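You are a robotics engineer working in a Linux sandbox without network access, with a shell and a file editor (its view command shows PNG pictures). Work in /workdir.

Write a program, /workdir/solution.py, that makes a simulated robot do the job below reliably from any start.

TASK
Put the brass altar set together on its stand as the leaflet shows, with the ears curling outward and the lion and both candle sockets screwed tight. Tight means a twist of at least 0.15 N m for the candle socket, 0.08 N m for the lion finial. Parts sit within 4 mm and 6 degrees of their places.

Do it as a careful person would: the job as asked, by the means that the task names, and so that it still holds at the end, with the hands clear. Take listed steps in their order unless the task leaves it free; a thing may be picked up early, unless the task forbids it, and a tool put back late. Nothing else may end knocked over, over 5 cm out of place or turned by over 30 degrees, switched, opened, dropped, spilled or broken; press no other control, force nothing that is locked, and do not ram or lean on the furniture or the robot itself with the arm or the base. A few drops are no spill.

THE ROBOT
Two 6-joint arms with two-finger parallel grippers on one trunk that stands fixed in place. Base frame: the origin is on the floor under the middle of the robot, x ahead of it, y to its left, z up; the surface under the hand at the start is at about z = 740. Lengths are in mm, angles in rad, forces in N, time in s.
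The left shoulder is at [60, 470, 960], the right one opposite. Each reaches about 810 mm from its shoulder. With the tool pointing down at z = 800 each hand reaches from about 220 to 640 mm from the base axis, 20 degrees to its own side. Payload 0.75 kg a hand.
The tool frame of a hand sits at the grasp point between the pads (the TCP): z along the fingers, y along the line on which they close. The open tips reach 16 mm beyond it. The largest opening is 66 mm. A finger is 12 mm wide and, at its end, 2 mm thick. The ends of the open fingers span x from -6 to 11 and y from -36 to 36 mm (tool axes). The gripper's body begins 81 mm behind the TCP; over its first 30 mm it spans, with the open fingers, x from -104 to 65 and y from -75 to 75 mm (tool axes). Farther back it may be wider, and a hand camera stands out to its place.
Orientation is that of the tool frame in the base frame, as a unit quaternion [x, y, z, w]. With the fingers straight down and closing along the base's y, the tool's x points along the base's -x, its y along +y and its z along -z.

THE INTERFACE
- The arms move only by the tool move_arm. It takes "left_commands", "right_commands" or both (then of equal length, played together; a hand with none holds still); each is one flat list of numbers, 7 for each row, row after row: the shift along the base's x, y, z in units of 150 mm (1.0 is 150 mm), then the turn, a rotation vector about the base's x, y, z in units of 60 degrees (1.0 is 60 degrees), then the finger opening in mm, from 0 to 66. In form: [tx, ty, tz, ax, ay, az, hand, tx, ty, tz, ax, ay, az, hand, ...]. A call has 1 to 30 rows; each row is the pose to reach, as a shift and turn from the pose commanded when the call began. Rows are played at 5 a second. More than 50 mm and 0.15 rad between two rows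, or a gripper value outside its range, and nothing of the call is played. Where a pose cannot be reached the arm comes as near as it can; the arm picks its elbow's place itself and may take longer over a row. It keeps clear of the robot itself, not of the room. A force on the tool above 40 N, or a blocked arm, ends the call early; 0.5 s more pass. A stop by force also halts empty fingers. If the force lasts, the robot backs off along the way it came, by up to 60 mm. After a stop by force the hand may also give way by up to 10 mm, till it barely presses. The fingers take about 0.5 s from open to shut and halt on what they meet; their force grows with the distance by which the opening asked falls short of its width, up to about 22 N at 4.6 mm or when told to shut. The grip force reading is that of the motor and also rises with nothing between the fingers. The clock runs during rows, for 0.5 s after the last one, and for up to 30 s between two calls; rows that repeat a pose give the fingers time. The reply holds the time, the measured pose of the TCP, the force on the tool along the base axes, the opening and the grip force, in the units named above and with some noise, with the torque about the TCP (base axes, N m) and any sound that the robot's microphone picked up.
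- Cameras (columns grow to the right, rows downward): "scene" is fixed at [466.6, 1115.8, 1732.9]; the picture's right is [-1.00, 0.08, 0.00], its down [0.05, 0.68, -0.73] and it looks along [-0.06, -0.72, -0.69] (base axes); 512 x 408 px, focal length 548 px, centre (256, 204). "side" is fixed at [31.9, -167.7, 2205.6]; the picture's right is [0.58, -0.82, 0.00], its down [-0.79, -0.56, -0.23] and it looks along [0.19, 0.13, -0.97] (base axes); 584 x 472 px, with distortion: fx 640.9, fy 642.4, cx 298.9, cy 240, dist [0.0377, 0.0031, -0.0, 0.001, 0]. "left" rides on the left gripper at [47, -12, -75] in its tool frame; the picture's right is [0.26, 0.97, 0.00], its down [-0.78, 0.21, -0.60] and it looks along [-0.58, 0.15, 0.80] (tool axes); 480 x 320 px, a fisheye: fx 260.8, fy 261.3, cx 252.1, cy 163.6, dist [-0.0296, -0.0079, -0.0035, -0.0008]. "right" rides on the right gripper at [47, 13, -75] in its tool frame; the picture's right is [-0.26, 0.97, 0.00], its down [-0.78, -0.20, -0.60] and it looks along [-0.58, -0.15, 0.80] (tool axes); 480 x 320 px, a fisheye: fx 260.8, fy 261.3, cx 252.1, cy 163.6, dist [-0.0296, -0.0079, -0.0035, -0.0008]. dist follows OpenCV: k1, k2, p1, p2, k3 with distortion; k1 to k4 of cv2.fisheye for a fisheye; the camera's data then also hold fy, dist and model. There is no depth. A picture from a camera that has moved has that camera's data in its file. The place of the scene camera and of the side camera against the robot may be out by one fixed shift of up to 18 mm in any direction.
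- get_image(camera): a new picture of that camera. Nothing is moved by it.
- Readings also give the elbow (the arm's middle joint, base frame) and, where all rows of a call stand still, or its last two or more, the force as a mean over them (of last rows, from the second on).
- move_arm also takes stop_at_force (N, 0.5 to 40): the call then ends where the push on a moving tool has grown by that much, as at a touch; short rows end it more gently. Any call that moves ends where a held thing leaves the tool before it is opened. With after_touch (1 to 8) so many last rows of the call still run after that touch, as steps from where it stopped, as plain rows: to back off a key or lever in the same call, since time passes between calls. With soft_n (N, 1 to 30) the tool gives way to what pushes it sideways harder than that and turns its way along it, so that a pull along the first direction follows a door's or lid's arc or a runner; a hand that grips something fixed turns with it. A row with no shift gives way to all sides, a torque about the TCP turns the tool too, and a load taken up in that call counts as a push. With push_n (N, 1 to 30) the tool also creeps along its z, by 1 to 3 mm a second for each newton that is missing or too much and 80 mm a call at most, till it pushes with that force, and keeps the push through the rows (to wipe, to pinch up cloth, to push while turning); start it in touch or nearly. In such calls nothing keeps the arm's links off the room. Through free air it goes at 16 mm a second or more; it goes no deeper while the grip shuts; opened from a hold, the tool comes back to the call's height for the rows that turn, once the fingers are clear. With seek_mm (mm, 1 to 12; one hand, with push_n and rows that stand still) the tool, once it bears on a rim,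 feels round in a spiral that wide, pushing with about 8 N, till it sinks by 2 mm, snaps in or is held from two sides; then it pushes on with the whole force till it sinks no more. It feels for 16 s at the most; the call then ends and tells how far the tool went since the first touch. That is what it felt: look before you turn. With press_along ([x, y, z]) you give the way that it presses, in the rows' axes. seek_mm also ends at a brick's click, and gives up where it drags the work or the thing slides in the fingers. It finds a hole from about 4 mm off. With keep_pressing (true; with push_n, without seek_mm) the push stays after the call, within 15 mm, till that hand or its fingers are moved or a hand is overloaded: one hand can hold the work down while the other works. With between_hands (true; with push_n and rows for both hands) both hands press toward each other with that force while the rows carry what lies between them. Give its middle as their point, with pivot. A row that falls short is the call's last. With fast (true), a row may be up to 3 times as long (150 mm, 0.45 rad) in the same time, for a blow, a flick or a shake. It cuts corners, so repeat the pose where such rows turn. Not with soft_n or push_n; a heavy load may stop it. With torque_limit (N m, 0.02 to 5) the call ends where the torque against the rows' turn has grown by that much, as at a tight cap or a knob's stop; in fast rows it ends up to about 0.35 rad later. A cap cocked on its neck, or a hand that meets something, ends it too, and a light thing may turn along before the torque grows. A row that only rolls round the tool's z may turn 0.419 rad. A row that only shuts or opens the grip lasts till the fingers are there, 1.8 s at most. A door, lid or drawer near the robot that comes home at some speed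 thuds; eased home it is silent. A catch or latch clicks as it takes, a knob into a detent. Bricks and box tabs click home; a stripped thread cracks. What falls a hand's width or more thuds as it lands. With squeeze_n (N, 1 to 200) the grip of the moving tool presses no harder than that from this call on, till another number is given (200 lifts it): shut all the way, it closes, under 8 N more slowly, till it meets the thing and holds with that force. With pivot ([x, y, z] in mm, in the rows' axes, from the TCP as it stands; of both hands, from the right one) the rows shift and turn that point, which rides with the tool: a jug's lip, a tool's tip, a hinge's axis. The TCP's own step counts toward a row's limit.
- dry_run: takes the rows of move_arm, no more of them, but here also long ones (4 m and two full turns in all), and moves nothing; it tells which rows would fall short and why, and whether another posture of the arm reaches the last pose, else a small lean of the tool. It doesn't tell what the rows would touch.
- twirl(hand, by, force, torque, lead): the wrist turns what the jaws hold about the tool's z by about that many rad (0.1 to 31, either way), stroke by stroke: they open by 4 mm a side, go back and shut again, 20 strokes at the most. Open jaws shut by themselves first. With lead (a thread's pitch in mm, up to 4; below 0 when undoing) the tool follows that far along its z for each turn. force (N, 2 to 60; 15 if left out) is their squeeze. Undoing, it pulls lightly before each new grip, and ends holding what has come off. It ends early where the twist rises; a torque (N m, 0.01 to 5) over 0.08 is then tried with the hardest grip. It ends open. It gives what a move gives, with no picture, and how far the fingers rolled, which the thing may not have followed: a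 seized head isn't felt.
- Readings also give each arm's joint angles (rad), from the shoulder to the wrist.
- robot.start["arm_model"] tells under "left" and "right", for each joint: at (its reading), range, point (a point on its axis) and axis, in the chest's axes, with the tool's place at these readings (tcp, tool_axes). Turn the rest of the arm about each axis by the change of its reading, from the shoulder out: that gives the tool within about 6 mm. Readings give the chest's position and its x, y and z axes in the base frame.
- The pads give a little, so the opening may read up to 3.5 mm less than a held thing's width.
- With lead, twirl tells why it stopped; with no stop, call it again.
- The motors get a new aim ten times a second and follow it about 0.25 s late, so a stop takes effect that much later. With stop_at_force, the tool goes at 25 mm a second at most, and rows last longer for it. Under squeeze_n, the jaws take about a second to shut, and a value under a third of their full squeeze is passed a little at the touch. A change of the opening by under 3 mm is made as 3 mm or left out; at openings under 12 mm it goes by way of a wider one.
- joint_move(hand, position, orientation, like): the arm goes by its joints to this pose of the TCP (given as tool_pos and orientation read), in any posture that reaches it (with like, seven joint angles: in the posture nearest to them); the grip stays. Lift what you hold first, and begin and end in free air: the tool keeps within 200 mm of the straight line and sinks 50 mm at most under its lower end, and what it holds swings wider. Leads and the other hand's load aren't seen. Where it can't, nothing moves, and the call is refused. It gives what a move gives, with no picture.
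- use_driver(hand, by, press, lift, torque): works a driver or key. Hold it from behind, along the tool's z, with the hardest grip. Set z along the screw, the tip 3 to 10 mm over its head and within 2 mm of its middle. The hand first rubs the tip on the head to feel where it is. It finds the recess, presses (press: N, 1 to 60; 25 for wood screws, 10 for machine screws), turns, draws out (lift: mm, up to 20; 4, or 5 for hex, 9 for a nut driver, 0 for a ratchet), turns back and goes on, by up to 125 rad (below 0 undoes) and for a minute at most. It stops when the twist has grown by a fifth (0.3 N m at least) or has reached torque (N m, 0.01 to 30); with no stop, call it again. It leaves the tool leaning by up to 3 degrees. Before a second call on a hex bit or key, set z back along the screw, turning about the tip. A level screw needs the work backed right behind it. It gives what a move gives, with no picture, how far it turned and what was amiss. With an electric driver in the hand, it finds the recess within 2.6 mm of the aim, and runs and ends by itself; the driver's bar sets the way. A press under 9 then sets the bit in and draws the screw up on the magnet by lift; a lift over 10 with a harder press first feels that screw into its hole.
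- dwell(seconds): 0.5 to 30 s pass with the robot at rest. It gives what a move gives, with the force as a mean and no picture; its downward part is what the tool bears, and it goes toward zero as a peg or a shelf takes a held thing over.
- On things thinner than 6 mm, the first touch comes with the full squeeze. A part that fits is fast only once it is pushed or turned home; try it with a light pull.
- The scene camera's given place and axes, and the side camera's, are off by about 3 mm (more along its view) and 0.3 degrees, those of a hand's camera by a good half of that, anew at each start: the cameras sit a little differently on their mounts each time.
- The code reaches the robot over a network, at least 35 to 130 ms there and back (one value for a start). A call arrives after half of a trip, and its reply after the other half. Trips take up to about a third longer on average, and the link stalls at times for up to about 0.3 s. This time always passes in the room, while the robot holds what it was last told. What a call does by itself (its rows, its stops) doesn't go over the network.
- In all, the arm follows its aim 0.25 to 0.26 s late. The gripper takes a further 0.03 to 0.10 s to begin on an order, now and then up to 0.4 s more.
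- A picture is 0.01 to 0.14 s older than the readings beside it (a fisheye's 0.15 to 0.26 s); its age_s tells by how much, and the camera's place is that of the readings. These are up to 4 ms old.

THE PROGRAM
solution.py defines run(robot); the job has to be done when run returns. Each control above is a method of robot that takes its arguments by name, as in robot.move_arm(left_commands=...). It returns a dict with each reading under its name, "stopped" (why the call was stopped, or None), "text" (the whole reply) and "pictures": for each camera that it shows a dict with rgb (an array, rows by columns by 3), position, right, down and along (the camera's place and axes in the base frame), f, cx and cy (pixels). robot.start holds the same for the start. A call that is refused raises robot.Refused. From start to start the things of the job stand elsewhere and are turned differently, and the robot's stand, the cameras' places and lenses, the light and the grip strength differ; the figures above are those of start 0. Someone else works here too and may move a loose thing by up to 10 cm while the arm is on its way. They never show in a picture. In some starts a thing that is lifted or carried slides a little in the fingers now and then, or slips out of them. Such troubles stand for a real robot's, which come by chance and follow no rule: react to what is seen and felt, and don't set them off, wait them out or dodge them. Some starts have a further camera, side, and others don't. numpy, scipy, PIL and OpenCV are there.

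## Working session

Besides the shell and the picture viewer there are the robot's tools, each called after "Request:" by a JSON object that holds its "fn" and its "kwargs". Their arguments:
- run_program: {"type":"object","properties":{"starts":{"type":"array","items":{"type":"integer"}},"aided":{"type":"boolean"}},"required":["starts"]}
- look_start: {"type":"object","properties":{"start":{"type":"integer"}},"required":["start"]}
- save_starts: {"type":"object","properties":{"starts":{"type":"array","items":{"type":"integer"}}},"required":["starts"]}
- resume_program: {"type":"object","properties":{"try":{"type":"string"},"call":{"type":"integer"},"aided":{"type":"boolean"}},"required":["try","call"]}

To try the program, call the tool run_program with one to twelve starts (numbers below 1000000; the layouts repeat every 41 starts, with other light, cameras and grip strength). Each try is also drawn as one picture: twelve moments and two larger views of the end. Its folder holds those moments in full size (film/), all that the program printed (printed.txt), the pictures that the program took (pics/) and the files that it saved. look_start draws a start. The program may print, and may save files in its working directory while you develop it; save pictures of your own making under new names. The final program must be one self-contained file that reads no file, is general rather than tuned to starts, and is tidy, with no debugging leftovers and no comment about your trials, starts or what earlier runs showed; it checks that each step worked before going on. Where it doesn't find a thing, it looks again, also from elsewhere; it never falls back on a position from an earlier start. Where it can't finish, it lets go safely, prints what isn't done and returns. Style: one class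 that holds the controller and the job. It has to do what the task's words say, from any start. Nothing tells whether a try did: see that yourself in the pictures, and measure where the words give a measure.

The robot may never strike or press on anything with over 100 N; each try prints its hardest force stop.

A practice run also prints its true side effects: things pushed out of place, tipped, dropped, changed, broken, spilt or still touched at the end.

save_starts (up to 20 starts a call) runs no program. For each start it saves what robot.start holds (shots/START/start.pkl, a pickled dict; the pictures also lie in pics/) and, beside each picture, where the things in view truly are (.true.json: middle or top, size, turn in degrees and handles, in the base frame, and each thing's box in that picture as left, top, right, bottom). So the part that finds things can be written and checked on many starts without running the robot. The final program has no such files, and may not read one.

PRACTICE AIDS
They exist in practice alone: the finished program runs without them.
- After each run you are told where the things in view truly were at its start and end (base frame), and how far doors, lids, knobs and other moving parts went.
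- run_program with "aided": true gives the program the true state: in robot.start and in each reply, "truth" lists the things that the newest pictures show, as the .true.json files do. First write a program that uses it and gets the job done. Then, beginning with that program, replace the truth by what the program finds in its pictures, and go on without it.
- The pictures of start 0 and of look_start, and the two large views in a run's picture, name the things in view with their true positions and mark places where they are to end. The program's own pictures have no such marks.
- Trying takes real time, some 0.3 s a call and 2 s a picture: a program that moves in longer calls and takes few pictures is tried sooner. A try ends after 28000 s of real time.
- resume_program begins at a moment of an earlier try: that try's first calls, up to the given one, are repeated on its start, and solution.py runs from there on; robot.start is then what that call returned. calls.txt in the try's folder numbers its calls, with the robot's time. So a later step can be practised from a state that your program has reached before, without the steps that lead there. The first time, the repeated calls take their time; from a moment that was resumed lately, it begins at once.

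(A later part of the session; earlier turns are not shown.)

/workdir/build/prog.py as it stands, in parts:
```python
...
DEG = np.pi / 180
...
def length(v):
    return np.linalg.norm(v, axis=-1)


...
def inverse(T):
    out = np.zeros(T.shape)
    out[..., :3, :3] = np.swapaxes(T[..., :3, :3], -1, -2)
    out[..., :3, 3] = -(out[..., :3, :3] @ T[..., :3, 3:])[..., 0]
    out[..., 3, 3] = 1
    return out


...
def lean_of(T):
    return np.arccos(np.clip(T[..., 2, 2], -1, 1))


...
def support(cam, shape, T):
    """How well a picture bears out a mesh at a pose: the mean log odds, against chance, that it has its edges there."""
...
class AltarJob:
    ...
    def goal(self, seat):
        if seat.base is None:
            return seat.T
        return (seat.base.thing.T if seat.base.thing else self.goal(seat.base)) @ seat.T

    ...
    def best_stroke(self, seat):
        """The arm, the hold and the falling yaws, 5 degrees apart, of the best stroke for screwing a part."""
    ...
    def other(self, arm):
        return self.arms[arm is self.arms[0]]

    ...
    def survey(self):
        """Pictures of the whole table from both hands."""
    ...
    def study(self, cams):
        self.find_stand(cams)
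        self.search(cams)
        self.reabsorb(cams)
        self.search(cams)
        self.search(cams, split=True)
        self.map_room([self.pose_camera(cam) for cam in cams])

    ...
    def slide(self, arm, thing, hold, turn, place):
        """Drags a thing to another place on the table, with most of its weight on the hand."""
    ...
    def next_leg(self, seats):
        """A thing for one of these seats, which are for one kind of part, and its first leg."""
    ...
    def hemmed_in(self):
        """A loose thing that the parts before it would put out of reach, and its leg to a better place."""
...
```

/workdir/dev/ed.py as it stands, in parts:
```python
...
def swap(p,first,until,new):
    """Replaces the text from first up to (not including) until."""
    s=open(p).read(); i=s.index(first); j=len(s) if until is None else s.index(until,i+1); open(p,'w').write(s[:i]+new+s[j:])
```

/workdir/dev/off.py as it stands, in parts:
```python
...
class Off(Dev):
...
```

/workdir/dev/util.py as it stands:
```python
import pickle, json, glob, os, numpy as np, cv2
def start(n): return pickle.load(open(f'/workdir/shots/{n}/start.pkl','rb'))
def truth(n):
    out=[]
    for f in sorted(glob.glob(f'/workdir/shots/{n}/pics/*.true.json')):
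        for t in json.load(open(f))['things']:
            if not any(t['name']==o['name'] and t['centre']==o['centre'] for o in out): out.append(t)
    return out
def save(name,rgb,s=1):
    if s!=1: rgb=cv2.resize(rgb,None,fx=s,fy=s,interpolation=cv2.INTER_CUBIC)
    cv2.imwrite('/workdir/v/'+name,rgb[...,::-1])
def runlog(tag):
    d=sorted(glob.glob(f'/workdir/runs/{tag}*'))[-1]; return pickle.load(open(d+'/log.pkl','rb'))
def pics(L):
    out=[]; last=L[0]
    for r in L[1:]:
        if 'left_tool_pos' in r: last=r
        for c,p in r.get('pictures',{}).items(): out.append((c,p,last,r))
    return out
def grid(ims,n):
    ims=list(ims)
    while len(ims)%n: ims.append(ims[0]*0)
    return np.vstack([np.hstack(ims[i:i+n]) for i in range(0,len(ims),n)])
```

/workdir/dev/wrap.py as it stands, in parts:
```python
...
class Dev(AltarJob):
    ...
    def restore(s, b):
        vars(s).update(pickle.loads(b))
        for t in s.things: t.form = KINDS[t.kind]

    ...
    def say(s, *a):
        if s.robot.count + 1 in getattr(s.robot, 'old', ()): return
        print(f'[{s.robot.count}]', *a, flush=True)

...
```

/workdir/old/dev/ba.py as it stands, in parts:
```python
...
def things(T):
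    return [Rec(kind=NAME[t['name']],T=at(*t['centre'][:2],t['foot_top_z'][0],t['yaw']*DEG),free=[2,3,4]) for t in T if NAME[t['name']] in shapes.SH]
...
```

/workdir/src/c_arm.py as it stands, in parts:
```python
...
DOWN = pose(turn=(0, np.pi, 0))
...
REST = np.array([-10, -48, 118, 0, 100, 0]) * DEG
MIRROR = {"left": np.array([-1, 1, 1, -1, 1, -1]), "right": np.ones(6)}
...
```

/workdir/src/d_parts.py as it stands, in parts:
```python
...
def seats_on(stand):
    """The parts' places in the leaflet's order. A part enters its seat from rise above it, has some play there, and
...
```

```bash
cd /workdir && sed -n 1,260p src/g_work.py
```

```text
    # ------------------------------------------------------------ looking

    def survey(self):
        """Pictures of the whole table from both hands."""
        cams = []
        for arm, other in (self.arms, self.arms[::-1]):
            self.swing(other, [REST * MIRROR[other.hand]], opening=66)
            for q in SURVEY * MIRROR[arm.hand]:
                self.swing(arm, [q], opening=66)
                cams.append(self.picture(arm))
        return cams

    def study(self, cams):
        self.find_stand(cams)
        self.search(cams)
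        self.reabsorb(cams)
        self.search(cams)
        self.search(cams, split=True)
        self.map_room([self.pose_camera(cam) for cam in cams])

    def follow(self, cams, thing, reach):
        """Fits a thing to the last of these pictures. Where they bear it out clearly better after a shift within a
        reach, it is taken to have shifted. Notes how well they bear it out."""
        before, frame, start = self.belief(), PADS if thing.holder else pose(thing.T[:3, 3]), thing.T
        self.loosen([thing], 0.02 * SLIDE * bool(thing.holder) if reach is None else 0.07 * reach, frame)
        self.absorb(cams[-1], [thing])
        stay = thing.proof = self.borne_out(cams, thing)
        if reach is None or stay > (0.9 if thing.holder else 0.55):
            return
        best = self.belief()
        self.believe(before)
        carrier, shape = self.tool(thing.holder) if thing.holder else np.eye(4), thing.form.mesh
        poses = [best_pose([self.pose_camera(cam, thing) for cam in cams], shape, carrier @ start, carrier @ frame, reach,
                           self.rng, 5)[0]]
        poses += [raised(carrier @ start, share * reach[5]) for share in (-1.4, -0.9, -0.45, 0.5, 1.1) if reach[5] > 2]
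        poses += [carrier @ about(frame, pose(turn=(0, side * reach[1], 0))) @ start for side in (-0.5, 0.5) if thing.holder]
        for T in poses:
            self.believe(before)
            self.put(thing, inverse(carrier) @ T, np.minimum(0.2 * reach, spread(3, 1.5)), thing.holder, frame)
            for cam in cams:
                self.absorb(cam, [thing])
            proof = self.borne_out(cams, thing)
            if proof > max(stay + 0.1 + 0.13 / len(cams), thing.proof, 0.25):
                thing.proof, best = proof, self.belief()
        self.believe(best)
        if thing.proof > stay: self.say("shifted", thing.kind, round(stay, 2), round(thing.proof, 2), twist_of(inverse(frame) @ thing.T @ inverse(start) @ frame) / spread(1, 1))  # dev

    def look(self, arm, thing=None, reach=None, also=()):
        """Takes a picture and learns from it; a thing may be sought in it within a reach. A loose thing that several
        pictures in a row don't show has been moved."""
        cam = self.picture(arm)
        self.absorb(cam, [other for other in self.things if other is not thing])
        if thing:
            self.follow([*also, cam], thing, reach)
        for other in self.things[1:]:
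            if not (other is thing or other.lost or other.holder or other.seat or other.fit is None):
                other.missed = (other.missed + 1) * (other.fit < 0.15 and self.borne_out([cam], other) < 0.1)
                if other.missed > 2:
                    self.lose(other)
        return cam

    def lose(self, thing):
        """Notes that a thing isn't where it was. The rack and what stands in it are lost together."""
        self.say("lost", thing.kind, thing.T[:3, 3])  # dev
        rack = self.all_of("rack")[0]
        racked = [rack] + [other for other in self.things[2:] if not (other.lost or other.holder or rack.lost)
                           and (abs(carry(inverse(rack.T), other.T[:3, 3])) < (100, 20, 12)).all()]
        for other in racked if any(thing is other for other in racked) else [thing]:
            other.lost = True
        self.unseat(thing)

    def seek(self, thing):
        """Looks for a lost thing round the place where it was last, and then all over the table."""
        cams, lines = [], []
        spot = np.r_[thing.T[:2, 3], TABLE_Z + 20]
        for arm in sorted(self.arms, key=lambda arm: length(SHOULDER[arm.hand][:3, 3] - spot)):
            self.park(self.other(arm))
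            for steep in (1.0, 0.75, 0.75):
                q = self.viewpoint(arm, [spot], lines[-2:], steep, 260.0) if spot[0] else None
                if q is not None:
                    self.travel(arm, q, 66)
                    cams.append(self.look(arm))
                    lines.append(unit((spot - cams[-1].T[:3, 3]) * [1, 1, 0]))
            if self.found(cams, thing):
                return
        for arm in self.arms[::-1]:
            self.park(self.other(arm))
            for q in SURVEY * MIRROR[arm.hand]:
                self.travel(arm, q, 66)
                cams.append(self.look(arm))
            if self.found(cams, thing):
                return
        raise RuntimeError(f"the {thing.kind} isn't to be seen")

    def found(self, cams, thing):
        for split in (False, True):
            if cams and thing.lost:
                self.search(cams, split)
        if not thing.lost: self.say("found", thing.kind, thing.T[:3, 3], "lean", round(lean_of(thing.T) / DEG))  # dev
        return not thing.lost

    # ------------------------------------------------------------ taking and placing

    def move(self, arm, *goals, **options):
        """A straight move that has to get there."""
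        stopped = self.line(arm, *goals, **options)
        if stopped or length(self.tool(arm)[:3, 3] - goals[-1][:3, 3]) > 9:
            raise RuntimeError(f"the {arm.hand} hand was stopped short")

    def settle(self, arm, target, within, tries=3):
        """Brings the tool to a pose, as closely as its readings tell."""
        for _ in range(tries):
            miss = twist_of(inverse(target) @ self.tool(arm))
            if length(miss[3:]) < within and length(miss[:3]) < 1.2 * within * DEG:
                break
            self.move(arm, target, speed=12.0)

    def leave(self, arm):
        """Takes a hand out of the narrow place that it is in."""
        steps, arm.way_out = arm.way_out, []
        goals = list(itertools.accumulate(steps, lambda T, step: raised(T, *step), initial=self.tool(arm)))[1:]
        if goals:
            self.line(arm, *goals, speed=10.0)

    def reach_for(self, arm, thing, grasp, width, up):
        """Brings the open fingers round a thing, to the tool pose grasp in its frame, and looks at it on the way."""
        reach = spread((0, 0, 15 * (thing.form.turns < 3)), (12, 12, 0))
        reach = SLIDE if thing.holder else 0.3 * reach if thing.seat else reach
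        known, back = self.where(thing), 35 if up else 45
        self.travel(arm, self.joints(arm, raised(known @ grasp, up, back)), opening_for(width))
        self.look(arm, thing, reach)
        self.say("near", thing.kind, round(thing.proof, 2), thing.fit and round(thing.fit, 2), "moved", twist_of(inverse(known) @ self.where(thing)) / spread(1, 1))  # dev
        if not thing.holder and thing.fit is not None and thing.proof + 0.5 * thing.fit < 0.35:
            self.lose(thing)
            raise RuntimeError(f"the {thing.kind} is no longer where it was")
        self.settle(arm, raised(self.where(thing) @ grasp, up, back), 2.5)
        arm.way_out = [(up, back)]
        self.move(arm, self.where(thing) @ grasp, speed=10.0)
        self.look(arm, thing, 0.4 * reach)
        self.say("at", round(thing.proof, 2), "off", twist_of(inverse(self.where(thing) @ grasp) @ self.tool(arm)) / spread(1, 1))  # dev
        self.settle(arm, self.where(thing) @ grasp, 1.0, 2)

    def shut(self, arm, thing, hold):
        before = self.tool(arm)  # dev
        self.fingers(arm, 0)
        self.say("gap", arm.gap, "of", hold.width, "moved", twist_of(inverse(before) @ self.tool(arm))[3:])  # dev
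        if not max(hold.width - 6, 0.4 * hold.width) < arm.gap < hold.width + 6.5:
            raise RuntimeError(f"the fingers missed the {thing.kind}")

    def take_over(self, arm, thing, hold):
        """Notes that a thing now rides in the fingers, which have centred it."""
        T = inverse(self.tool(arm)) @ self.where(thing)
        T = at(y=-carry(T, hold.point)[1]) @ T
        self.put(thing, T, spread((1.0, 1.5, 2.0), (0.8, 0.3, 0.6)), arm, pose(carry(T, hold.point)))
        arm.held, arm.hold = thing, hold

    def unseat(self, thing):
        if thing.seat:
            thing.seat.thing, thing.seat.done, thing.seat = None, False, None

    def pick(self, arm, thing, hold):
        costs, places = self.pick_costs(arm, thing)
        index = next(k for k, option in enumerate(thing.form.holds) if option is hold)
        grasp = inverse(thing.T) @ places[costs[index].argmin()] @ hold.T
        self.park(self.other(arm))
        self.shunned.append((thing, arm, hold))
        self.reach_for(arm, thing, grasp, hold.width, 35)
        self.shut(arm, thing, hold)
        self.take_over(arm, thing, hold)
        arm.way_out = [((thing.seat.rise if thing.seat else 15) + 20, 0)]
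        self.unseat(thing)
        self.leave(arm)
        self.look(arm, thing, SLIDE)
        self.say("held", round(thing.proof, 2), "in hand", twist_of(grasp @ thing.T) / spread(1, 1), "gap", arm.gap)  # dev
        self.shunned.pop()

    def slide(self, arm, thing, hold, turn, place):
        """Drags a thing to another place on the table, with most of its weight on the hand."""
        self.park(self.other(arm))
        self.shunned.append((thing, arm, hold))
        self.reach_for(arm, thing, turn @ hold.T, hold.width, 35)
        self.shut(arm, thing, hold)
        start, grasp = self.tool(arm), inverse(thing.T) @ self.tool(arm)
        arm.press = -6.0 * thing.form.kg
        self.line(arm, raised(start, 2), raised(place @ grasp, 2), speed=8.0, learn=False)
        self.say("slid", twist_of(inverse(place) @ self.tool(arm) @ inverse(grasp)) / spread(1, 1), "F", arm.force, "gap", arm.gap)  # dev
        arm.press, end = 0.0, self.tool(arm)
        self.line(arm, raised(end, start[2, 3] - end[2, 3] - 1), speed=5.0, learn=False)
        self.fingers(arm, opening_for(hold.width))
        T = self.tool(arm) @ inverse(grasp)
        self.set_down(thing, at(*T[:2, 3], TABLE_Z, yaw_of(T)), 4.0)
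        self.leave(arm)
        self.look(arm, thing, spread((0, 0, 20), (15, 15, 0)))
        self.say("dragged", round(thing.proof, 2), twist_of(inverse(place) @ thing.T) / spread(1, 1))  # dev
        self.shunned.pop()

    def hand_over(self, arm, T, hold):
        """Holds a thing out at a pose, where the other hand takes it."""
        thing, taker = arm.held, self.other(arm)
        self.park(taker)
        self.travel(arm, self.joints(arm, T @ inverse(thing.T)))
        self.look(arm, thing, SLIDE)
        self.settle(arm, T @ inverse(thing.T), 3.0)
        self.reach_for(taker, thing, hold.T, hold.width, 0)
        self.shut(taker, thing, hold)
        taker.way_out, arm.way_out, arm.held = [], [(0, 45)], None
        self.take_over(taker, thing, hold)
        self.fingers(arm, opening_for(arm.hold.width))
        self.look(arm, thing, SLIDE)
        self.leave(arm)
        self.look(taker, thing, SLIDE)
        self.say("taken", round(thing.proof, 2), "in hand", twist_of(hold.T @ thing.T) / spread(1, 1), "gap", taker.gap)  # dev

    def offset(self, thing, seat):
        """Where a thing's foot is against its seat, along the base's axes."""
        return self.where(thing)[:3, 3] - self.goal(seat)[:3, 3]

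    def align(self, arm, seat, target, lines):
        """Brings the held thing just over its seat's mouth, while the other hand watches from the side, across
        the lines of sight that have been used."""
        thing, viewer = arm.held, self.other(arm)
        self.look(arm, thing, SLIDE)
        self.settle(arm, target(seat.rise + 7), 1.5, 2)
        own = self.look(arm, thing)
        foot = self.where(thing)[:3, 3]
        points = [foot + 4 * UP, foot - 11 * UP, carry(self.where(thing), thing.form.mesh.middle)]
        lines += [] if lines else [unit(foot - own.T[:3, 3])]
        q = self.viewpoint(viewer, points, lines[-2:], 0.3) if seat.base else None
        if q is not None:
            self.travel(viewer, q, 66)
            before, proof = self.offset(thing, seat), thing.proof  # dev
            cam = self.look(viewer, thing, SLIDE, [own])
            lines.append(unit(foot - cam.T[:3, 3]))
            self.say("view", round(proof, 2), round(thing.proof, 2), length(foot - cam.T[:3, 3]).round(), "cos", (lines[-1] @ lines[0]).round(2), "changed", self.offset(thing, seat) - before)  # dev
        for attempt in range(6):
            self.move(arm, target(seat.rise + 10), target(seat.rise + 3), speed=5.0, rest=3)
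            self.look(arm if q is None or attempt % 2 else viewer, thing)
            self.say("hover", self.offset(thing, seat) - seat.rise * UP, "lean", (lean_of(self.where(thing)) / DEG).round(1))  # dev
            tilt = lean_of(inverse(self.goal(seat)) @ self.where(thing))
            if length(self.offset(thing, seat)[:2]) < seat.play * (1 + 0.1 * attempt) and tilt < (1.3 + 0.2 * attempt) * DEG:
                break

    def place(self, arm, seat):
        """Sets the held thing into its seat, or down on the table."""
        thing, lines = arm.held, []
        hold = Rec(T=inverse(thing.T), width=arm.hold.width)
        turn = self.turns_at(seat, thing)[self.seat_costs(arm, thing, seat, [hold])[0].argmin()]

        def target(height):
            return raised(self.goal(seat) @ turn @ inverse(thing.T), height)

        def lowered(height, speed, within):
            self.line(arm, target(height), speed=speed, learn=False)
            self.jog(seat)
            self.look(arm, thing, SLIDE)
            tell("lowered")  # dev
            return not seat.base or self.offset(thing, seat)[2] < within

        def tell(what):  # dev
            self.say(what, "off", twist_of(inverse(self.goal(seat) @ turn) @ self.where(thing)) / spread(1, 1), "F", arm.force, "proof", round(thing.proof, 2))  # dev
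```

```bash
cd /workdir && sed -n 261,490p src/g_work.py; cat dev/wrap.py build.py
```

```text
        self.park(self.other(arm))
        self.travel(arm, self.joints(arm, target(seat.rise + 20)))
        depth = seat.rise - seat.rest
        for attempt in range(4):
            arm.way_out = [(max(25, seat.rise + 15), 0)]
            self.align(arm, seat, target, lines)
            if lowered(seat.rise - min(9, depth + 3), 3.0, seat.rise - min(4, depth / 2)):
                self.park(self.other(arm))
                if depth < 7 or any(lowered(-push, 8.0, 3.0) for push in (3, 8)):
                    break
            self.line(arm, target(seat.rise + 8), speed=6.0, learn=False)
        else:
            arm.way_out = [(20, 0)]
            raise RuntimeError(f"the {thing.kind} doesn't go in")
        self.let_go(arm, seat)
        arm.way_out = [(35, 35)]
        self.leave(arm)
        self.look(arm, thing, spread(6, 6))
        tell("left")  # dev
        arm.way_out = [(seat.rise - 30, 0)] * (seat.rise > 30)
        self.leave(arm)
        if seat.base:
            seat.done = self.sits(seat, arm) and not thing.form.thread

    def let_go(self, arm, seat):
        """Opens the fingers. A thing that is in its seat comes to rest there, within its play."""
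        thing, T, doubt = arm.held, self.where(arm.held), spread(2, 1.5)
        if seat.base:
            goal, aside = self.goal(seat), self.offset(thing, seat)[:2]
            T = at(*goal[:2, 3] + aside / max(1, length(aside) / 1.5), goal[2, 3] + seat.rest, yaw_of(T))
            tilt = 1.5 if thing.kind in ("ear", "candle") else 0.2
            thing.seat, seat.thing, doubt = seat, thing, spread((tilt, tilt, 1.5 * (thing.form.turns < 3)), (0.9, 0.9, 0.4))
        arm.held = None
        self.put(thing, T, doubt, frame=pose(T[:3, 3]))
        self.jog(seat)
        self.fingers(arm, opening_for(arm.hold.width))

    def jog(self, seat):
        """Allows that the things under a seat have been pushed about in their play, together and singly."""
        bases = self.bases_of(seat)
        for base in bases:
            self.loosen([base], spread((0.03, 0.03, 0.2 * (base.form.turns < 3)), (0.2, 0.2, 0.03)))
        stack = sorted((base for base in bases if base.kind != "stand"), key=lambda base: base.T[2, 3])
        if stack:
            self.loosen(stack, spread((0.15, 0.15, 0.6 * (stack[0].form.turns < 3)), (0.5, 0.5, 0.03)))

    def sits(self, seat, arm):
        """Whether a part is seen to sit in its seat. In doubt, a hand looks at it from elsewhere."""
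        thing, lines = seat.thing, []
        for _ in range(3):
            offset = self.offset(thing, seat)
            if thing.proof > 0.2 and length(offset[:2]) < 3.5 and offset[2] < seat.rest + 3 and lean_of(thing.T) < 5 * DEG:
                return True
            middle = carry(thing.T, thing.form.mesh.middle)
            q = self.viewpoint(arm, [carry(thing.T, thing.form.mesh.V.max(0) * UP)], lines, 0.5)
            if q is not None and len(lines) < 2:
                self.travel(arm, q, 66)
                lines.append(unit(middle - self.look(arm, thing, spread(6, 6)).T[:3, 3]))
                self.say("checked", thing.kind, round(thing.proof, 2), self.offset(thing, seat), round(lean_of(thing.T) / DEG, 1))  # dev
        if thing.proof < 0.2:
            self.lose(thing)
        return False

    # ------------------------------------------------------------ screwing

    def turn(self, arm, axis, angle, speed, **options):
        """Turns the tool clockwise about an upright axis. Returns why it stopped and how far it turned."""
        start = self.tool(arm)
        way = self.joints(arm, about(axis, at(yaw=-np.linspace(0, angle, 60))) @ start)
        stopped = self.play(arm, self.paced(arm, np.unwrap(way, axis=0), speed), learn=False, **options)
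        return stopped, (20 * DEG - yaw_of(self.tool(arm) @ inverse(start))) % (2 * np.pi) - 20 * DEG

    def stroke(self, arm, thing, span, drags, late, steps):
        """Turns a gripped part by up to an angle while pressing on it. Late on its thread it goes in small steps, so
        many at first and whenever the twist rises. Drags collects the wrist's twists while the part runs freely.
        Returns the angle, and whether the part took a firm twist."""
        thread, axis, turned, twists, firm = thing.form.thread, pose(thing.T[:3, 3]), 0.0, [0.0, 0.0], False
        start = self.tool(arm)[2, 3]
        while span - turned > 3 * DEG and not firm:
            arm.press = min(thread.press[0] + 3 * sum(twist > 0.08 for twist in twists), thread.press[1])
            if steps:
                stopped, angle = self.turn(arm, axis, 3.5 * DEG, 12.0, rest=1)
            else:
                stopped, angle = self.turn(arm, axis, min(span - turned, 180 * DEG), 38.0, rest=1,
                                           torque_limit=0.07 if late else 0.2)
            along = -self.tool(arm)[:3, 2]
            turned += angle
            twists.append((arm.torque @ along - np.median(drags)) / along[2])
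            firm = twists[-1] > 0.45 or min(twists[-3:]) > thread.twist + 0.09
            self.say("turned", round(turned / DEG), "twist", round(twists[-1], 2), "F", arm.force[2], "gap", arm.gap, "z", round(self.tool(arm)[2, 3] - axis[2, 3], 1))  # dev
            if (stopped and "torque" not in stopped or arm.gap < thread.holds[0].width - 5
                    or self.tool(arm)[2, 3] < start - 6):
                break
            if not stopped and not steps and not late:
                drags.append(arm.torque @ along)
            steps = 3 if stopped or twists[-1] > 0.07 else max(steps - 1, 0)
        arm.press = 0.0
        self.play(arm, arm.q[None], learn=False, rest=1)
        return turned, firm

    def screw(self, seat):
        """Screws the part that stands on its thread down, stroke by stroke, until it takes a firm twist, and does so
        again at once with a new grip."""
        thing, thread = seat.thing, seat.thing.form.thread
        arm, hold, yaws = self.best_stroke(seat)
        self.say("screw", arm.hand, "pitch", np.round(lean_of(hold.T @ DOWN) / DEG), "span", round((yaws[0] - yaws[-1]) / DEG))  # dev
        self.park(self.other(arm))
        drags, total, firm, reach = [0.1], 0.0, 0, spread((0, 0, 25 * (thing.form.turns < 3)), (2, 2, 2))
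        while firm < 2:
            if total > 2 * np.pi * (seat.rest + 3):
                raise RuntimeError(f"the {thing.kind} doesn't get tight")
            first = 0
            if thread.flats is not None:
                off = abs(wrap(yaws[:-6, None] - yaw_of(thing.T) - thread.flats, np.pi)).min(1)
                first = np.argmin(np.maximum(off, 8 * DEG) + 0.12 * (yaws[0] - yaws[:-6]))
            poses = pose(thing.T[:3, 3]) @ at(yaw=yaws) @ hold.T
            if total:
                way = self.joints(arm, poses[first:max(last, first) + 1][::-1])
                self.swing(arm, way, 42.0)
                self.look(arm, thing, reach)
                self.say("stroke", "off", self.offset(thing, seat), "yaw", round(yaw_of(thing.T) / DEG), "total", round(total / DEG), "proof", round(thing.proof, 2))  # dev
                self.settle(arm, pose(thing.T[:3, 3]) @ at(yaw=yaws[first]) @ hold.T, 1.2, 2)
            else:
                self.reach_for(arm, thing, inverse(thing.T) @ poses[first], hold.width + 2, 35)
            self.shut(arm, thing, hold)
            height = self.offset(thing, seat)[2]
            angle, took = self.stroke(arm, thing, yaws[first] - yaws[-1], drags, height < 1.7, 5 * firm)
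            firm = (firm * (angle < 50 * DEG) + 1) * took
            self.fingers(arm, opening_for(hold.width + 2), 2)
            total, last = total + max(angle, 20 * DEG), min(first + int(angle / (5 * DEG)), len(yaws) - 1)
            thing.T = raised(thing.T, -min(angle / (2 * np.pi), max(height, 0))) @ at(yaw=-angle * (thing.form.turns < 3))
            self.loosen([thing], spread((0.2, 0.2, 8 * (thing.form.turns < 3)), (0.5, 0.5, 0.25)))
            self.jog(seat)
        self.leave(arm)
        self.look(arm, thing, reach)
        self.say("tight", "total", round(total / DEG), "off", self.offset(thing, seat), "yaw", round(yaw_of(thing.T) / DEG))  # dev
        seat.done = self.sits(seat, arm) and self.offset(thing, seat)[2] < 2

    # ------------------------------------------------------------ the job

    def next_leg(self, seats):
        """A thing for one of these seats, which are for one kind of part, and its first leg."""
        things = [thing for thing in self.all_of(seats[0].kind) if not (thing.seat and thing.seat.done or thing.lost)]
        legs = [[self.plan(thing, seat, relay=False) for seat in seats] for thing in things]
        pairings = [list(zip(range(len(things)), order)) for order in itertools.permutations(range(len(seats)))]
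        pairs = min(pairings, key=lambda pairs: sum(min(legs[t][s].cost, 12) for t, s in pairs))
        t, s = min(pairs, key=lambda pair: (not things[pair[0]].holder, not things[pair[0]].seat,
                                            legs[pair[0]][pair[1]].cost))
        return things[t], self.plan(things[t], seats[s]) if legs[t][s].cost > RELAY_COST + 1.5 else legs[t][s]

    def carry_out(self, thing, leg):
        """Takes a thing along a leg of its way, unless it sits so in the fingers that the leg needs a new plan."""
        if leg.cost == np.inf:
            raise RuntimeError(f"no hand can bring the {thing.kind} to its place")
        self.say("leg", thing.kind, leg.arm.hand, "cost", round(leg.cost, 2), "pitch", np.round(lean_of(leg.hold.T @ DOWN) / DEG), "width", leg.hold.width, "swap" if hasattr(leg, "swap") else "slide" if hasattr(leg, "slide") else "relay" if leg.seat.base is None else "")  # dev
        if hasattr(leg, "slide"):
            return self.slide(leg.arm, thing, leg.hold, *leg.slide)
        picked = not thing.holder
        if picked:
            self.pick(leg.arm, thing, leg.hold)
        if hasattr(leg, "swap"):
            return self.hand_over(leg.arm, *leg.swap)
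        hold = Rec(T=inverse(thing.T), width=leg.hold.width)
        if not picked or self.seat_costs(leg.arm, thing, leg.seat, [hold]).min() < leg.cost + 2:
            self.place(leg.arm, leg.seat)

    def hemmed_in(self):
        """A loose thing that the parts before it would put out of reach, and its leg to a better place."""
        for thing in self.things[2:]:
            if not (thing.lost or thing.seat or thing.kind == "ear"):
                last = max(k for k, seat in enumerate(self.seats) if seat.kind == thing.kind)
                self.ghosts = [entry for seat in self.seats[:last] if not seat.thing
                               for entry in placed(KINDS[seat.kind].solids, self.goal(seat))]
                later = min((self.pick_costs(arm, thing)[0].min(1) + [hold.cost for hold in thing.form.holds]).min()
                            for arm in self.arms)
                leg = self.plan(thing, None) if later > 4.5 and self.ghosts else None
                self.ghosts = []
                if leg and leg.cost < later + RELAY_COST:
                    return thing, leg
        return None

    def step(self):
        """Does the next piece of the job."""
        kind = next(seat.kind for seat in self.seats if not seat.done)
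        seats = [seat for seat in self.seats if seat.kind == kind and not seat.done]
        held = next((arm.held for arm in self.arms if arm.held), None)
        needed = {seat.kind for seat in self.seats if not seat.done}
        lost = [thing for thing in self.things if thing.lost and thing.kind in needed]
        loose = [seat for seat in seats if seat.thing and seat.thing.form.thread
                 and length(self.offset(seat.thing, seat)[:2]) < 3.5]
        self.mark(kind)  # dev
        if held:
            self.carry_out(*(self.next_leg(seats) if held.kind == kind else (held, self.plan(held, None))))
        elif lost:
            self.seek(lost[0])
        elif loose:
            self.screw(loose[0])
        else:
            self.carry_out(*(kind in ("burner", "foot") and self.hemmed_in() or self.next_leg(seats)))

    def recover(self):
        """Brings the hands out of where something went wrong."""
        for arm in self.arms:
            arm.press = 0.0
            if not arm.held and arm.opening < 1:
                self.fingers(arm, opening_for(max(arm.gap, arm.hold.width if arm.hold else 0)))
            self.leave(arm)

    def work(self):
        if self.room is None:
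            self.study(self.survey())
        mishaps = 0
        while mishaps < MISHAPS and not all(seat.done for seat in self.seats):
            try:
                self.step()
            except RuntimeError as mishap:
                print(f"Trying again: {mishap}.")
                mishaps += 1
                self.recover()
        for arm in self.arms:
            self.park(arm)


def run(robot):
    AltarJob(robot).work()
import pickle, time, os, sys, traceback, copy
np.set_printoptions(precision=2, suppress=True, linewidth=200)
RESUME = None


def pack(reply):
    r = dict(reply)
    r['pictures'] = {c: {**p, 'rgb': cv2.imencode('.png', np.asarray(p['rgb']))[1]} for c, p in reply.get('pictures', {}).items()}
    return r


class Logged:
    def __init__(s, robot):
        s.robot, s.start, s.Refused, s.count, s.wall = robot, robot.start, robot.Refused, 0, 0.0
        s.f = open('log.pkl', 'wb'); s.truth = {}; s.clock = 0; s.old = {}
        s.put('start', {}, robot.start)

    def put(s, name, k, r):
        pickle.dump(('call', s.count, name, k, pack(r)), s.f); s.f.flush()
        s.clock = r.get('clock', s.clock)
        if r.get('truth'): s.truth = r['truth']

    def __getattr__(s, name):
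        def call(**k):
            t = time.time(); s.count += 1
            if s.count in s.old:
                assert s.old[s.count][0] == name, (s.count, name)
                r = dict(s.old[s.count][2]); r['pictures'] = {c: {**p, 'rgb': cv2.imdecode(p['rgb'], 1)} for c, p in r['pictures'].items()}
                s.put(name, k, r)
                return r
            r = getattr(s.robot, name)(**k); s.wall += time.time() - t
            s.put(name, k, r)
            return r
        return call


class Dev(AltarJob):
    def state(s):
        d = {k: v for k, v in vars(s).items() if k not in ('robot',)}
        forms = [t.form for t in s.things]
        for t in s.things: t.form = None
        b = pickle.dumps(d)
        for t, f in zip(s.things, forms): t.form = f
        return b

    def restore(s, b):
        vars(s).update(pickle.loads(b))
        for t in s.things: t.form = KINDS[t.kind]

    def mark(s, tag, *more):
        import zlib
        print(f'== {s.robot.count} t={s.robot.clock:.0f} cpu={time.process_time():.0f} {tag}', flush=True)
        open(f'state_{s.robot.count}.z', 'wb').write(zlib.compress(s.state(), 1))

    def say(s, *a):
        if s.robot.count + 1 in getattr(s.robot, 'old', ()): return
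        print(f'[{s.robot.count}]', *a, flush=True)

    def picture(s, arm):
        cam = super().picture(arm); cam.call = s.robot.count
        return cam

    def absorb(s, cam, *a, **k):
        before = [(None if t.lost else inverse(s.pose_camera(cam).T) @ s.where(t)) for t in s.things]
        out = super().absorb(cam, *a, **k)
        if hasattr(s.robot, 'f'):
            pickle.dump(('seen', getattr(cam, 'call', 0), cam.arm.hand, cam.T, [T for _, T in cam.bodies[:4]],
                         [(t.kind, b, inverse(cam.T) @ s.where(t), t.fit, t.holder is not None) for t, b in zip(s.things, before) if not t.lost]), s.robot.f)
        return out


def run(robot):
    t0 = time.time()
    robot = Logged(robot)
    if RESUME:
        import zlib
        job = Dev.__new__(Dev); job.robot = robot; robot.count = RESUME[1]
        if len(RESUME) > 2:
            with open(f'/workdir/runs/{RESUME[2]}/log.pkl', 'rb') as f:
                while RESUME[3] not in robot.old:
                    r = pickle.load(f)
                    if r[0] == 'call': robot.old[r[1]] = r[2:]
        job.restore(zlib.decompress(open(f'/workdir/runs/{RESUME[0]}/state_{RESUME[1]}.z', 'rb').read()))
    else:
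        job = Dev(robot)
    try:
        job.work()
    except Exception:
        print(traceback.format_exc()[-1500:])
    job.mark('end')
    print(f'wall {time.time() - t0:.0f} in calls {robot.wall:.0f}')
"""build.py [final]: concatenates src into build/prog.py and solution.py (with the dev wrapper unless 'final')."""
import glob, re, sys, os
parts=[re.sub(r'^from [a-z]_\w+ import \*\n','',open(f).read(),flags=re.M).strip('\n') for f in sorted(glob.glob('/workdir/src/[a-z]_*.py'))]
text=parts[0]
for p in parts[1:]:
    text+=('\n\n' if p.startswith('    ') else '\n\n\n')+p
text+='\n'
os.makedirs('/workdir/build',exist_ok=True)
open('/workdir/build/prog.py','w').write(text)
if 'final' in sys.argv:
    text=''.join(l for l in text.splitlines(True) if not l.rstrip().endswith('# dev'))
    open('/workdir/solution.py','w').write(text)
else:
    extra=open('/workdir/dev/wrap.py').read()
    for a in sys.argv[1:]: extra+='\n'+(open(a).read() if os.path.exists(a) else a)+'\n'
    open('/workdir/solution.py','w').write(text+'\n\n'+extra)
print(len(text.splitlines()),'lines')
```

```bash
cd /workdir/dev && cat ed.py off.py plan1.py passive.py s1.py; ls; ls ../snap ../runs
```

```text
A,B,C,D,E,F,G=['/workdir/src/'+f for f in 'a_geom.py b_see.py c_arm.py d_parts.py e_job.py f_plan.py g_work.py'.split()]
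def sub(p,a,b,n=1):
    s=open(p).read(); assert s.count(a)>=1,(p,a); open(p,'w').write(s.replace(a,b) if n==0 else s.replace(a,b,n))
def swap(p,first,until,new):
    """Replaces the text from first up to (not including) until."""
    s=open(p).read(); i=s.index(first); j=len(s) if until is None else s.index(until,i+1); open(p,'w').write(s[:i]+new+s[j:])
import sys; sys.path[:0]=['/workdir/build','/workdir/dev']
from prog import *
from util import save, grid, truth, start
import glob, zlib
exec(open('/workdir/dev/wrap.py').read().split('def run(')[0])
NAMES={'altar stand':'stand','candlestick foot':'foot','brass baluster':'baluster','wax catcher':'catcher','brass sleeve':'sleeve','altar candle':'candle','brass incense burner':'burner','burner ear':'ear','burner lid':'lid','candle socket':'socket','lion finial':'lion'}
def folder(tag): return sorted(glob.glob(f'/workdir/runs/{tag}*'),key=len)[0] if not os.path.isdir(f'/workdir/runs/{tag}') else f'/workdir/runs/{tag}'
def log(tag):
    calls={}; seen={}
    with open(folder(tag)+'/log.pkl','rb') as f:
        while True:
            try: r=pickle.load(f)
            except Exception: break
            if r[0]=='call': calls[r[1]]=r[2:]
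            else: seen[r[1]]=r[2:]
    return calls,seen
def unpack(r):
    r=dict(r); r['pictures']={c:{**p,'rgb':cv2.imdecode(p['rgb'],1)} for c,p in r['pictures'].items()}; return r
class Replay:
    Refused=RuntimeError
    def __init__(s,calls,count=0): s.calls=calls; s.count=count; s.start=unpack(calls[min(calls)][2]); s.clock=0
    def __getattr__(s,name):
        if name in('f','old'): raise AttributeError
        def call(**k):
            s.count+=1; assert s.calls[s.count][0]==name,(s.count,name); return unpack(s.calls[s.count][2])
        return call
class Off(Dev):
    def mark(s,*a): pass
def state(tag,n):
    job=Off.__new__(Off); job.restore(zlib.decompress(open(f'{folder(tag)}/state_{n}.z','rb').read())); job.robot=Replay(log(tag)[0],n); return job
def surveyed(tag):
    job=Off(Replay(log(tag)[0])); return job,job.survey()
def compare(job,tr):
    st=job.things[0]; ts=[t for t in tr if t['name']=='altar stand'][0]
    d=np.array(ts['centre'])[:2]-st.T[:2,3]; out=f'shift {d.round(1)} dyaw {wrap(ts["yaw"]-yaw_of(st.T)/DEG,180):.2f} '
    for t in job.things[1:]:
        if t.lost: out+=f' {t.kind}:LOST'; continue
        c=[x for x in tr if NAMES[x['name']]==t.kind]
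        if not c: continue
        V=t.form.mesh.V; mid=carry(job.where(t),(V.min(0)+V.max(0))/2)
        e=min((np.array(x['centre'])[:2]-mid[:2]-d for x in c),key=length)
        out+=f' {t.kind[:3]}:{length(e):.1f}'
    return out
def overlay(p,bodies,s=2,colors=None):
    cam=read_camera(p); im=cv2.resize(np.array(p['rgb']),None,fx=s,fy=s,interpolation=cv2.INTER_CUBIC)
    e=visible_edges(cam,bodies,range(len(bodies)),2.5)
    if e is not None:
        for (u,v),b in zip(e.uv,e.body):
            cv2.circle(im,(int((u+.5)*s*4),int((v+.5)*s*4)),2 if s<3 else 4,(0,255,0) if bodies[b][0] in FINGERS[:0] or any(bodies[b][0] is f for f in FINGERS) else (255,0,255),-1,shift=2)
    return im
def shot(L,n,s=2,before=False,plain=False):
    calls,seen=L; p=list(unpack(calls[n][2])['pictures'].values())[0]
    if plain or n not in seen: im=cv2.resize(np.array(p['rgb']),None,fx=s,fy=s,interpolation=cv2.INTER_CUBIC)
    else:
        hand,T,F,th=seen[n]
        im=overlay(p,list(zip(FINGERS*2,F))+[(KINDS[k].mesh,b if before else a) for k,b,a,fit,held in th if b is not None or not before],s)
    cv2.putText(im,str(n),(5,18),0,.6,(255,255,0),2); return im
def topview(job,s=4):
    h=(job.room<1).sum(2)*8; im=np.zeros(h.shape+(3,),np.uint8); im[...,1]=np.clip(job.bare,0,60)*1.5+30*(job.bare>0); im[...,0]=np.clip(h*0.7+60*(h>0),0,255)
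    im=cv2.resize(im,None,fx=s,fy=s,interpolation=cv2.INTER_NEAREST)
    for t in job.things:
        if t.lost: continue
        P=carry(job.where(t),t.form.mesh.V); uv=((P[:,:2]-GRID[0,0])/8+.5)[:,::-1]*s
        cv2.polylines(im,[cv2.convexHull(uv.astype(np.int32))],True,(255,255,0),1)
    return np.ascontiguousarray(im[::-1,::-1])
PAL=np.array([(0,0,0),(255,220,0),(120,60,20),(255,0,0),(255,170,140),(60,60,60),(0,160,160),(0,0,255)])
def classes(cam): return np.clip(np.tensordot(cam.stuff/255,PAL,(0,0)),0,255).astype(np.uint8)
import re
def notes(r): return [l[:220] for l in r['text'].split('\n') if not re.match(r'(left|right)(_| joints allow)|clock|chest',l)]
def qof(r,h): return np.array(r[h+'_joint angles'])[JOINTS]*SENSE[h]
"""Plans all steps on layouts from the truth (no motion)."""
from off import *
def layout(n):
    class R: start=start(n)
    job=Off(R); tr=truth(n); job.robot=Replay({0:(0,0,pack(start(n)))})
    for x in tr:
        t=next(t for t in job.all_of(NAMES[x['name']]) if t.lost); V=t.form.mesh.V; mid=(V.min(0)+V.max(0))/2
        T=at(*x['centre'][:2],TABLE_Z+5*(t.kind in('ear','candle')),x['yaw']*DEG)@at(-mid[0],-mid[1])
        job.put(t,T,spread(1,1))
    c=[t.T[:3,3] for t in job.all_of('candle')]; e=job.all_of('ear')[0]
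    job.put(job.all_of('rack')[0],at(*np.mean(c,0)[:2],TABLE_Z,yaw_of(e.T)),spread(1,1))
    st=job.things[0].T; cells=GRID[::2,::2]; X,Y=cells[...,0],cells[...,1]
    near=min(t.T[0,3] for t in job.things if not t.lost)-45
    far=max([near+440]+[t.T[0,3]+t.form.footing+8 for t in job.things if not t.lost and -420<t.T[1,3]<100 and t.kind not in('stand','rack')])
    taken=(X>far)&(Y>-400)&(Y<70); table=(X>near)&(X<near+700)&(Y>-600)&(Y<680)
    job.room=ndimage.distance_transform_edt(~np.repeat(taken[...,None],42,2),8).astype(np.float32); job.bare=ndimage.distance_transform_edt(table&~taken,8)
    for t in job.things:
        if t.lost:
            P=job.spare_places(t,50); P=P[length(P[:,:3,3]-st[:3,3]).argsort()[8]]
            if t.kind=='lion': P=P@t.form.rests[1]
            job.put(t,P,spread(1,1))
    return job
def simulate(job):
    out=''; tries=0
    while not all(s.done for s in job.seats):
        kind=next(s.kind for s in job.seats if not s.done); seats=[s for s in job.seats if s.kind==kind and not s.done]
        early=job.hemmed_in() if kind in('burner','foot') and not any(a.held for a in job.arms) and tries<4 else None
        t,leg=early or job.next_leg(seats); h=leg.hold
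        pitch=lean_of(h.T@DOWN)/DEG*np.sign(-h.T[2,0]+1e-9); tag='E' if early else '~' if leg.swap else '*' if leg.seat.base is None else ''
        if leg.cost>2.5 or tag: out+=f' {t.kind[:3]}{tag}:{leg.arm.hand[0]}{pitch:.0f}/w{h.width:.0f}={leg.cost:.1f}'
        tries+=1
        for a in job.arms: a.held=None
        if leg.swap and tries<5 and leg.cost<np.inf:
            o=job.other(leg.arm); o.held,o.hold,t.holder,t.T=t,leg.swap[1],o,inverse(leg.swap[1].T); continue
        seat=leg.seat if leg.cost<np.inf and tries<5 else seats[0]
        t.T,t.holder=job.goal(seat),None
        if seat.base is not None:
            t.seat,seat.thing,seat.done=seat,t,True; tries=0
            if t.form.thread:
                try:
                    arm,h,y=job.best_stroke(seat); span=(y[0]-y[-1])/DEG
                    if span<200: out+=f' [{kind[:3]} {arm.hand[0]}{lean_of(h.T@DOWN)/DEG:.0f}:{span:.0f}]'
                except RuntimeError: out+=f' [{kind} NONE]'
    return out
if __name__=='__main__':
  for n in map(int,sys.argv[1:]):
    t=time.time(); print(n,simulate(layout(n)),f'{time.time()-t:.0f}s',flush=True)
"""Feeds the logged pictures and events of a run to the present perception code (no motion)."""
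from off import *
class Stub:
    Refused=RuntimeError; clock=0
    def __init__(s,calls): s.calls=calls; s.count=0
    def get_image(s,camera): return unpack(s.calls[s.count][2])
def drive(tag,cls=Off,upto=10**9,on_look=None):
    first,ev=pickle.load(open(f'/workdir/snap/{tag}.ev','rb')); calls=log(tag)[0]
    job=cls.__new__(cls); job.restore(zlib.decompress(open(f'{folder(tag)}/state_{first}.z','rb').read())); job.robot=Stub(calls)
    job.seats=seats_on(job.things[0]); cams={}; job.target=None
    if hasattr(job,'upgrade'): job.upgrade()
    for e in ev:
        name,n=e[:2]; job.robot.count=n
        if n>upto: break
        if name=='note': job.note(calls[n][2])
        elif name=='look':
            a,t,reach,also,fn,line=e[2:]; job.robot.count=n+1
            cams[n+1]=on_look(job,job.arms[a],None if t is None else job.things[t],reach,[cams[c] for c in also],fn,line)
            for k in [k for k in cams if k<n-30]: del cams[k]
        elif name=='take_over':
            arm,t=job.arms[e[2]],job.things[e[3]]
            if t.lost: t.lost=False
            giver=t.holder; job.take_over(arm,t,e[4])
            if giver: giver.held=None
        elif name=='place': job.target=None if e[3] is None else job.seats[e[3]]
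        elif name=='let_go':
            job.fingers=lambda *a,**k:None
            seat=job.seats[e[3]] if e[3] is not None else Rec(base=None)
            job.let_go(job.arms[e[2]],seat); job.target=None
            if e[3] is not None: seat.done=True
        elif name=='unseat': job.unseat(job.things[e[2]])
        elif name=='set_down': job.set_down(job.things[e[2]],e[3],e[4])
        elif name=='stroke':
            thing,angle=job.things[e[2]],e[3]; seat=thing.seat
            if thing.form.turns<3: thing.T=about(pose(thing.T[:3,3]),at(yaw=-angle))@thing.T
            thing.T=raised(thing.T,-angle/(2*np.pi)*(job.offset(thing,seat)[2]>0))
            job.loosen(thing,spread((0.3,0.3,8*(thing.form.turns<3)),(0.6,0.6,0.3))); job.jog(seat)
    return job
from off import *
for tag in sys.argv[1:]:
    t=time.time(); job,cams=surveyed(tag); job.study(cams); n=int(tag.split('start')[1])
    print(tag,compare(job,truth(n)),f'{time.time()-t:.0f}s')
    out=''
    for t in job.things[1:]:
        if t.lost: continue
        v=job.best_views([job.pose_camera(c,t) for c in cams],carry(t.T,t.form.mesh.middle),4)
        out+=f' {t.kind[:3]}:{np.mean([support(c,t.form.mesh,t.T) for c in v]):.2f}'
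    print('   support',out)
    pickle.dump(zlib.compress(job.state()),open(f'/workdir/snap/sv_{n}.pkl','wb'))
__pycache__
ba3.py
chk.py
crops.py
design.py
ed.py
events.py
m_014_start19.pkl
meas.py
off.py
p1.py
p1l.py
p1s.py
p2.py
p3.py
p3s.py
passive.py
plan1.py
s1.py
s2.py
sh.py
snap.py
t1.py
t2.py
t3.py
t4.py
util.py
wrap.py
x_lift.py
x_noears.py
x_screw.py
x_screw2.py
x_screw3.py
x_views.py
../runs:
004_start1
005_start0
006_start0
007_start0
008_start0
009_start12
009_start3
009_start5
009_start8
010_start3
010_start5
011_start1
011_start17
011_start2
011_start6
012_start12
012_start19
013_start12
013_start19
013_start2
014_start12
014_start19
014_start3
015_start19
016_start19
017_start19
018_start19
019_start19
020_start19
021_start0
021_start2
021_start3
021_start4
021_start6
021_start7
022_start7

../snap:
021_start0.ev
021_start2.ev
021_start3.ev
021_start4.ev
021_start6.ev
021_start7.ev
p1_0.pkl
p1_2.pkl
p1_3.pkl
p1_4.pkl
p1_6.pkl
p1_7.pkl
p3_0.pkl
p3_2.pkl
p3_3.pkl
p3_4.pkl
p3_6.pkl
p3_7.pkl
sv_0.pkl
sv_1.pkl
sv_12.pkl
sv_17.pkl
sv_19.pkl
sv_2.pkl
sv_3.pkl
sv_4.pkl
sv_6.pkl
sv_7.pkl
```

```bash
cd /workdir && export OMP_NUM_THREADS=1
python build.py && cat > dev/plan2.py <<'E'
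"""Plans all steps on real surveys (no motion)."""
from off import *
def surveyed_job(n):
    job=Off.__new__(Off); job.restore(zlib.decompress(pickle.load(open(f'/workdir/snap/sv_{n}.pkl','rb')))); job.robot=Rec(count=0,clock=0)
    job.seats=seats_on(job.things[0])
    for a in job.arms: a.q=REST*MIRROR[a.hand]
    return job
def simulate(job,limit=2.5):
    out=''; tries=0; slow=0
    while not all(s.done for s in job.seats):
        t0=time.process_time()
        kind=next(s.kind for s in job.seats if not s.done); seats=[s for s in job.seats if s.kind==kind and not s.done]
        held=next((a.held for a in job.arms if a.held),None)
        early=job.hemmed_in() if kind in('burner','foot') and not held and tries<4 else None
        t,leg=early or job.next_leg(seats); h=leg.hold if hasattr(leg,'hold') else None
        slow=max(slow,time.process_time()-t0)
        if leg.cost==np.inf: out+=f' {t.kind}:NONE'; tries=9
        else:
            pitch=lean_of(h.T@DOWN)/DEG*np.sign(-h.T[2,0]+1e-9); tag='E' if early else '~' if hasattr(leg,'swap') else '>' if hasattr(leg,'slide') else '*' if leg.seat.base is None else ''
            if tag=='*' and lean_of(leg.seat.T)>0.2: tag='*L'
            if tag=='>': tag+=f'{length(leg.slide[1][:3,3]-t.T[:3,3]):.0f}'
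            if leg.cost>limit or tag: out+=f' {t.kind[:3]}{tag}:{leg.arm.hand[0]}{pitch:.0f}/w{h.width:.0f}={leg.cost:.1f}'
        tries+=1
        for a in job.arms: a.held=None
        if hasattr(leg,'swap') and tries<5:
            o=job.other(leg.arm); o.held,o.hold,t.holder,t.T=t,leg.swap[1],o,inverse(leg.swap[1].T); continue
        if hasattr(leg,'slide') and tries<5:
            t.T=leg.slide[1]; continue
        seat=leg.seat if tries<5 else seats[0]
        t.T,t.holder=job.goal(seat),None
        if seat.base is not None:
            t.seat,seat.thing,seat.done=seat,t,True; tries=0
            if t.form.thread:
                try:
                    arm,h,y=job.best_stroke(seat); span=(y[0]-y[-1])/DEG
                    if span<200: out+=f' [{kind[:3]} {arm.hand[0]}{lean_of(h.T@DOWN)/DEG:.0f}:{span:.0f}]'
                except RuntimeError: out+=f' [{kind} NONE]'
    return out+f' (slowest {slow:.0f}s)'
if __name__=='__main__':
  for n in map(int,sys.argv[1:]):
    t=time.time(); print(n,simulate(surveyed_job(n)),f'{time.time()-t:.0f}s',flush=True)
E
cd dev && (python plan2.py 0 1 2 3 4 > /tmp/a.txt 2>&1 & python plan2.py 6 7 12 17 19 > /tmp/b.txt 2>&1; wait; cat /tmp/a.txt /tmp/b.txt)
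```

```text
1997 lines
0  lioE:l135/w28=10.2 socE:r30/w27=6.8 ear~:r0/w8=10.2 lid:r45/w4=5.4 can*:r45/w16=4.3 (slowest 4s) 15s
1  bur>180:l-60/w5=16.1 bur>43:l30/w56=8.3 bur>16:l30/w56=8.4 bur>45:l30/w56=7.9 bur>9:l15/w56=7.6 ear~:r15/w8=6.2 lid*:r30/w4=7.9 lid:r45/w4=2.7 lio:l-75/w28=6.0 [lio l35:75] foot:NONE sle*:l-15/w23=5.6 [soc l25:125] [soc r35:115] can*:r15/w16=3.8 (slowest 6s) 36s
2  ear~:r60/w12=9.8 lio:l-60/w28=4.0 [soc r8:130] can:l75/w16=5.3 (slowest 1s) 9s
3  ear~:r60/w12=10.9 ear:l90/w8=3.0 lid:r-45/w4=4.5 lio:l-75/w28=4.3 [soc r25:65] can*:r30/w16=4.6 (slowest 4s) 14s
4  socE:r-30/w27=4.1 ear~:r-15/w8=6.9 lio*L:l-110/w28=7.9 [lio l15:70] (slowest 4s) 14s
6  ear:r30/w8=4.6 ear~:r60/w12=8.9 lid:r-45/w4=5.1 lio*L:l135/w28=8.9 [soc l25:70] candle:NONE (slowest 4s) 15s
7  bur>94:l45/w56=4.0 lioE:l-90/w28=5.7 ear:r45/w8=3.8 cat:l45/w23=8.2 sle:l45/w23=5.5 can:r75/w16=4.3 (slowest 4s) 14s
12  socE:l30/w27=3.4 ear~:r-30/w8=16.1 ear~:l-110/w8=9.8 ear~:r15/w8=6.1 lio:l-60/w28=3.9 [soc r8:90] candle:NONE (slowest 1s) 12s
17  ear~:r15/w8=7.2 lid:r-45/w4=3.0 lion:NONE [lio l25:110] [soc r25:110] can*:r30/w16=4.6 (slowest 5s) 16s
19  lioE:l-110/w28=6.2 sleE:r-30/w23=3.5 ear~:r60/w12=9.9 soc:l45/w27=2.7 can:r75/w16=5.6 (slowest 4s) 14s
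```

```bash
cd /workdir && cat > dev/x_survey.py <<'E'
def work(s):
    s.study(s.survey())
    s.say('lost:', [t.kind for t in s.things if t.lost])
Dev.work = work
E
python build.py dev/x_survey.py
```

```text
1997 lines
```

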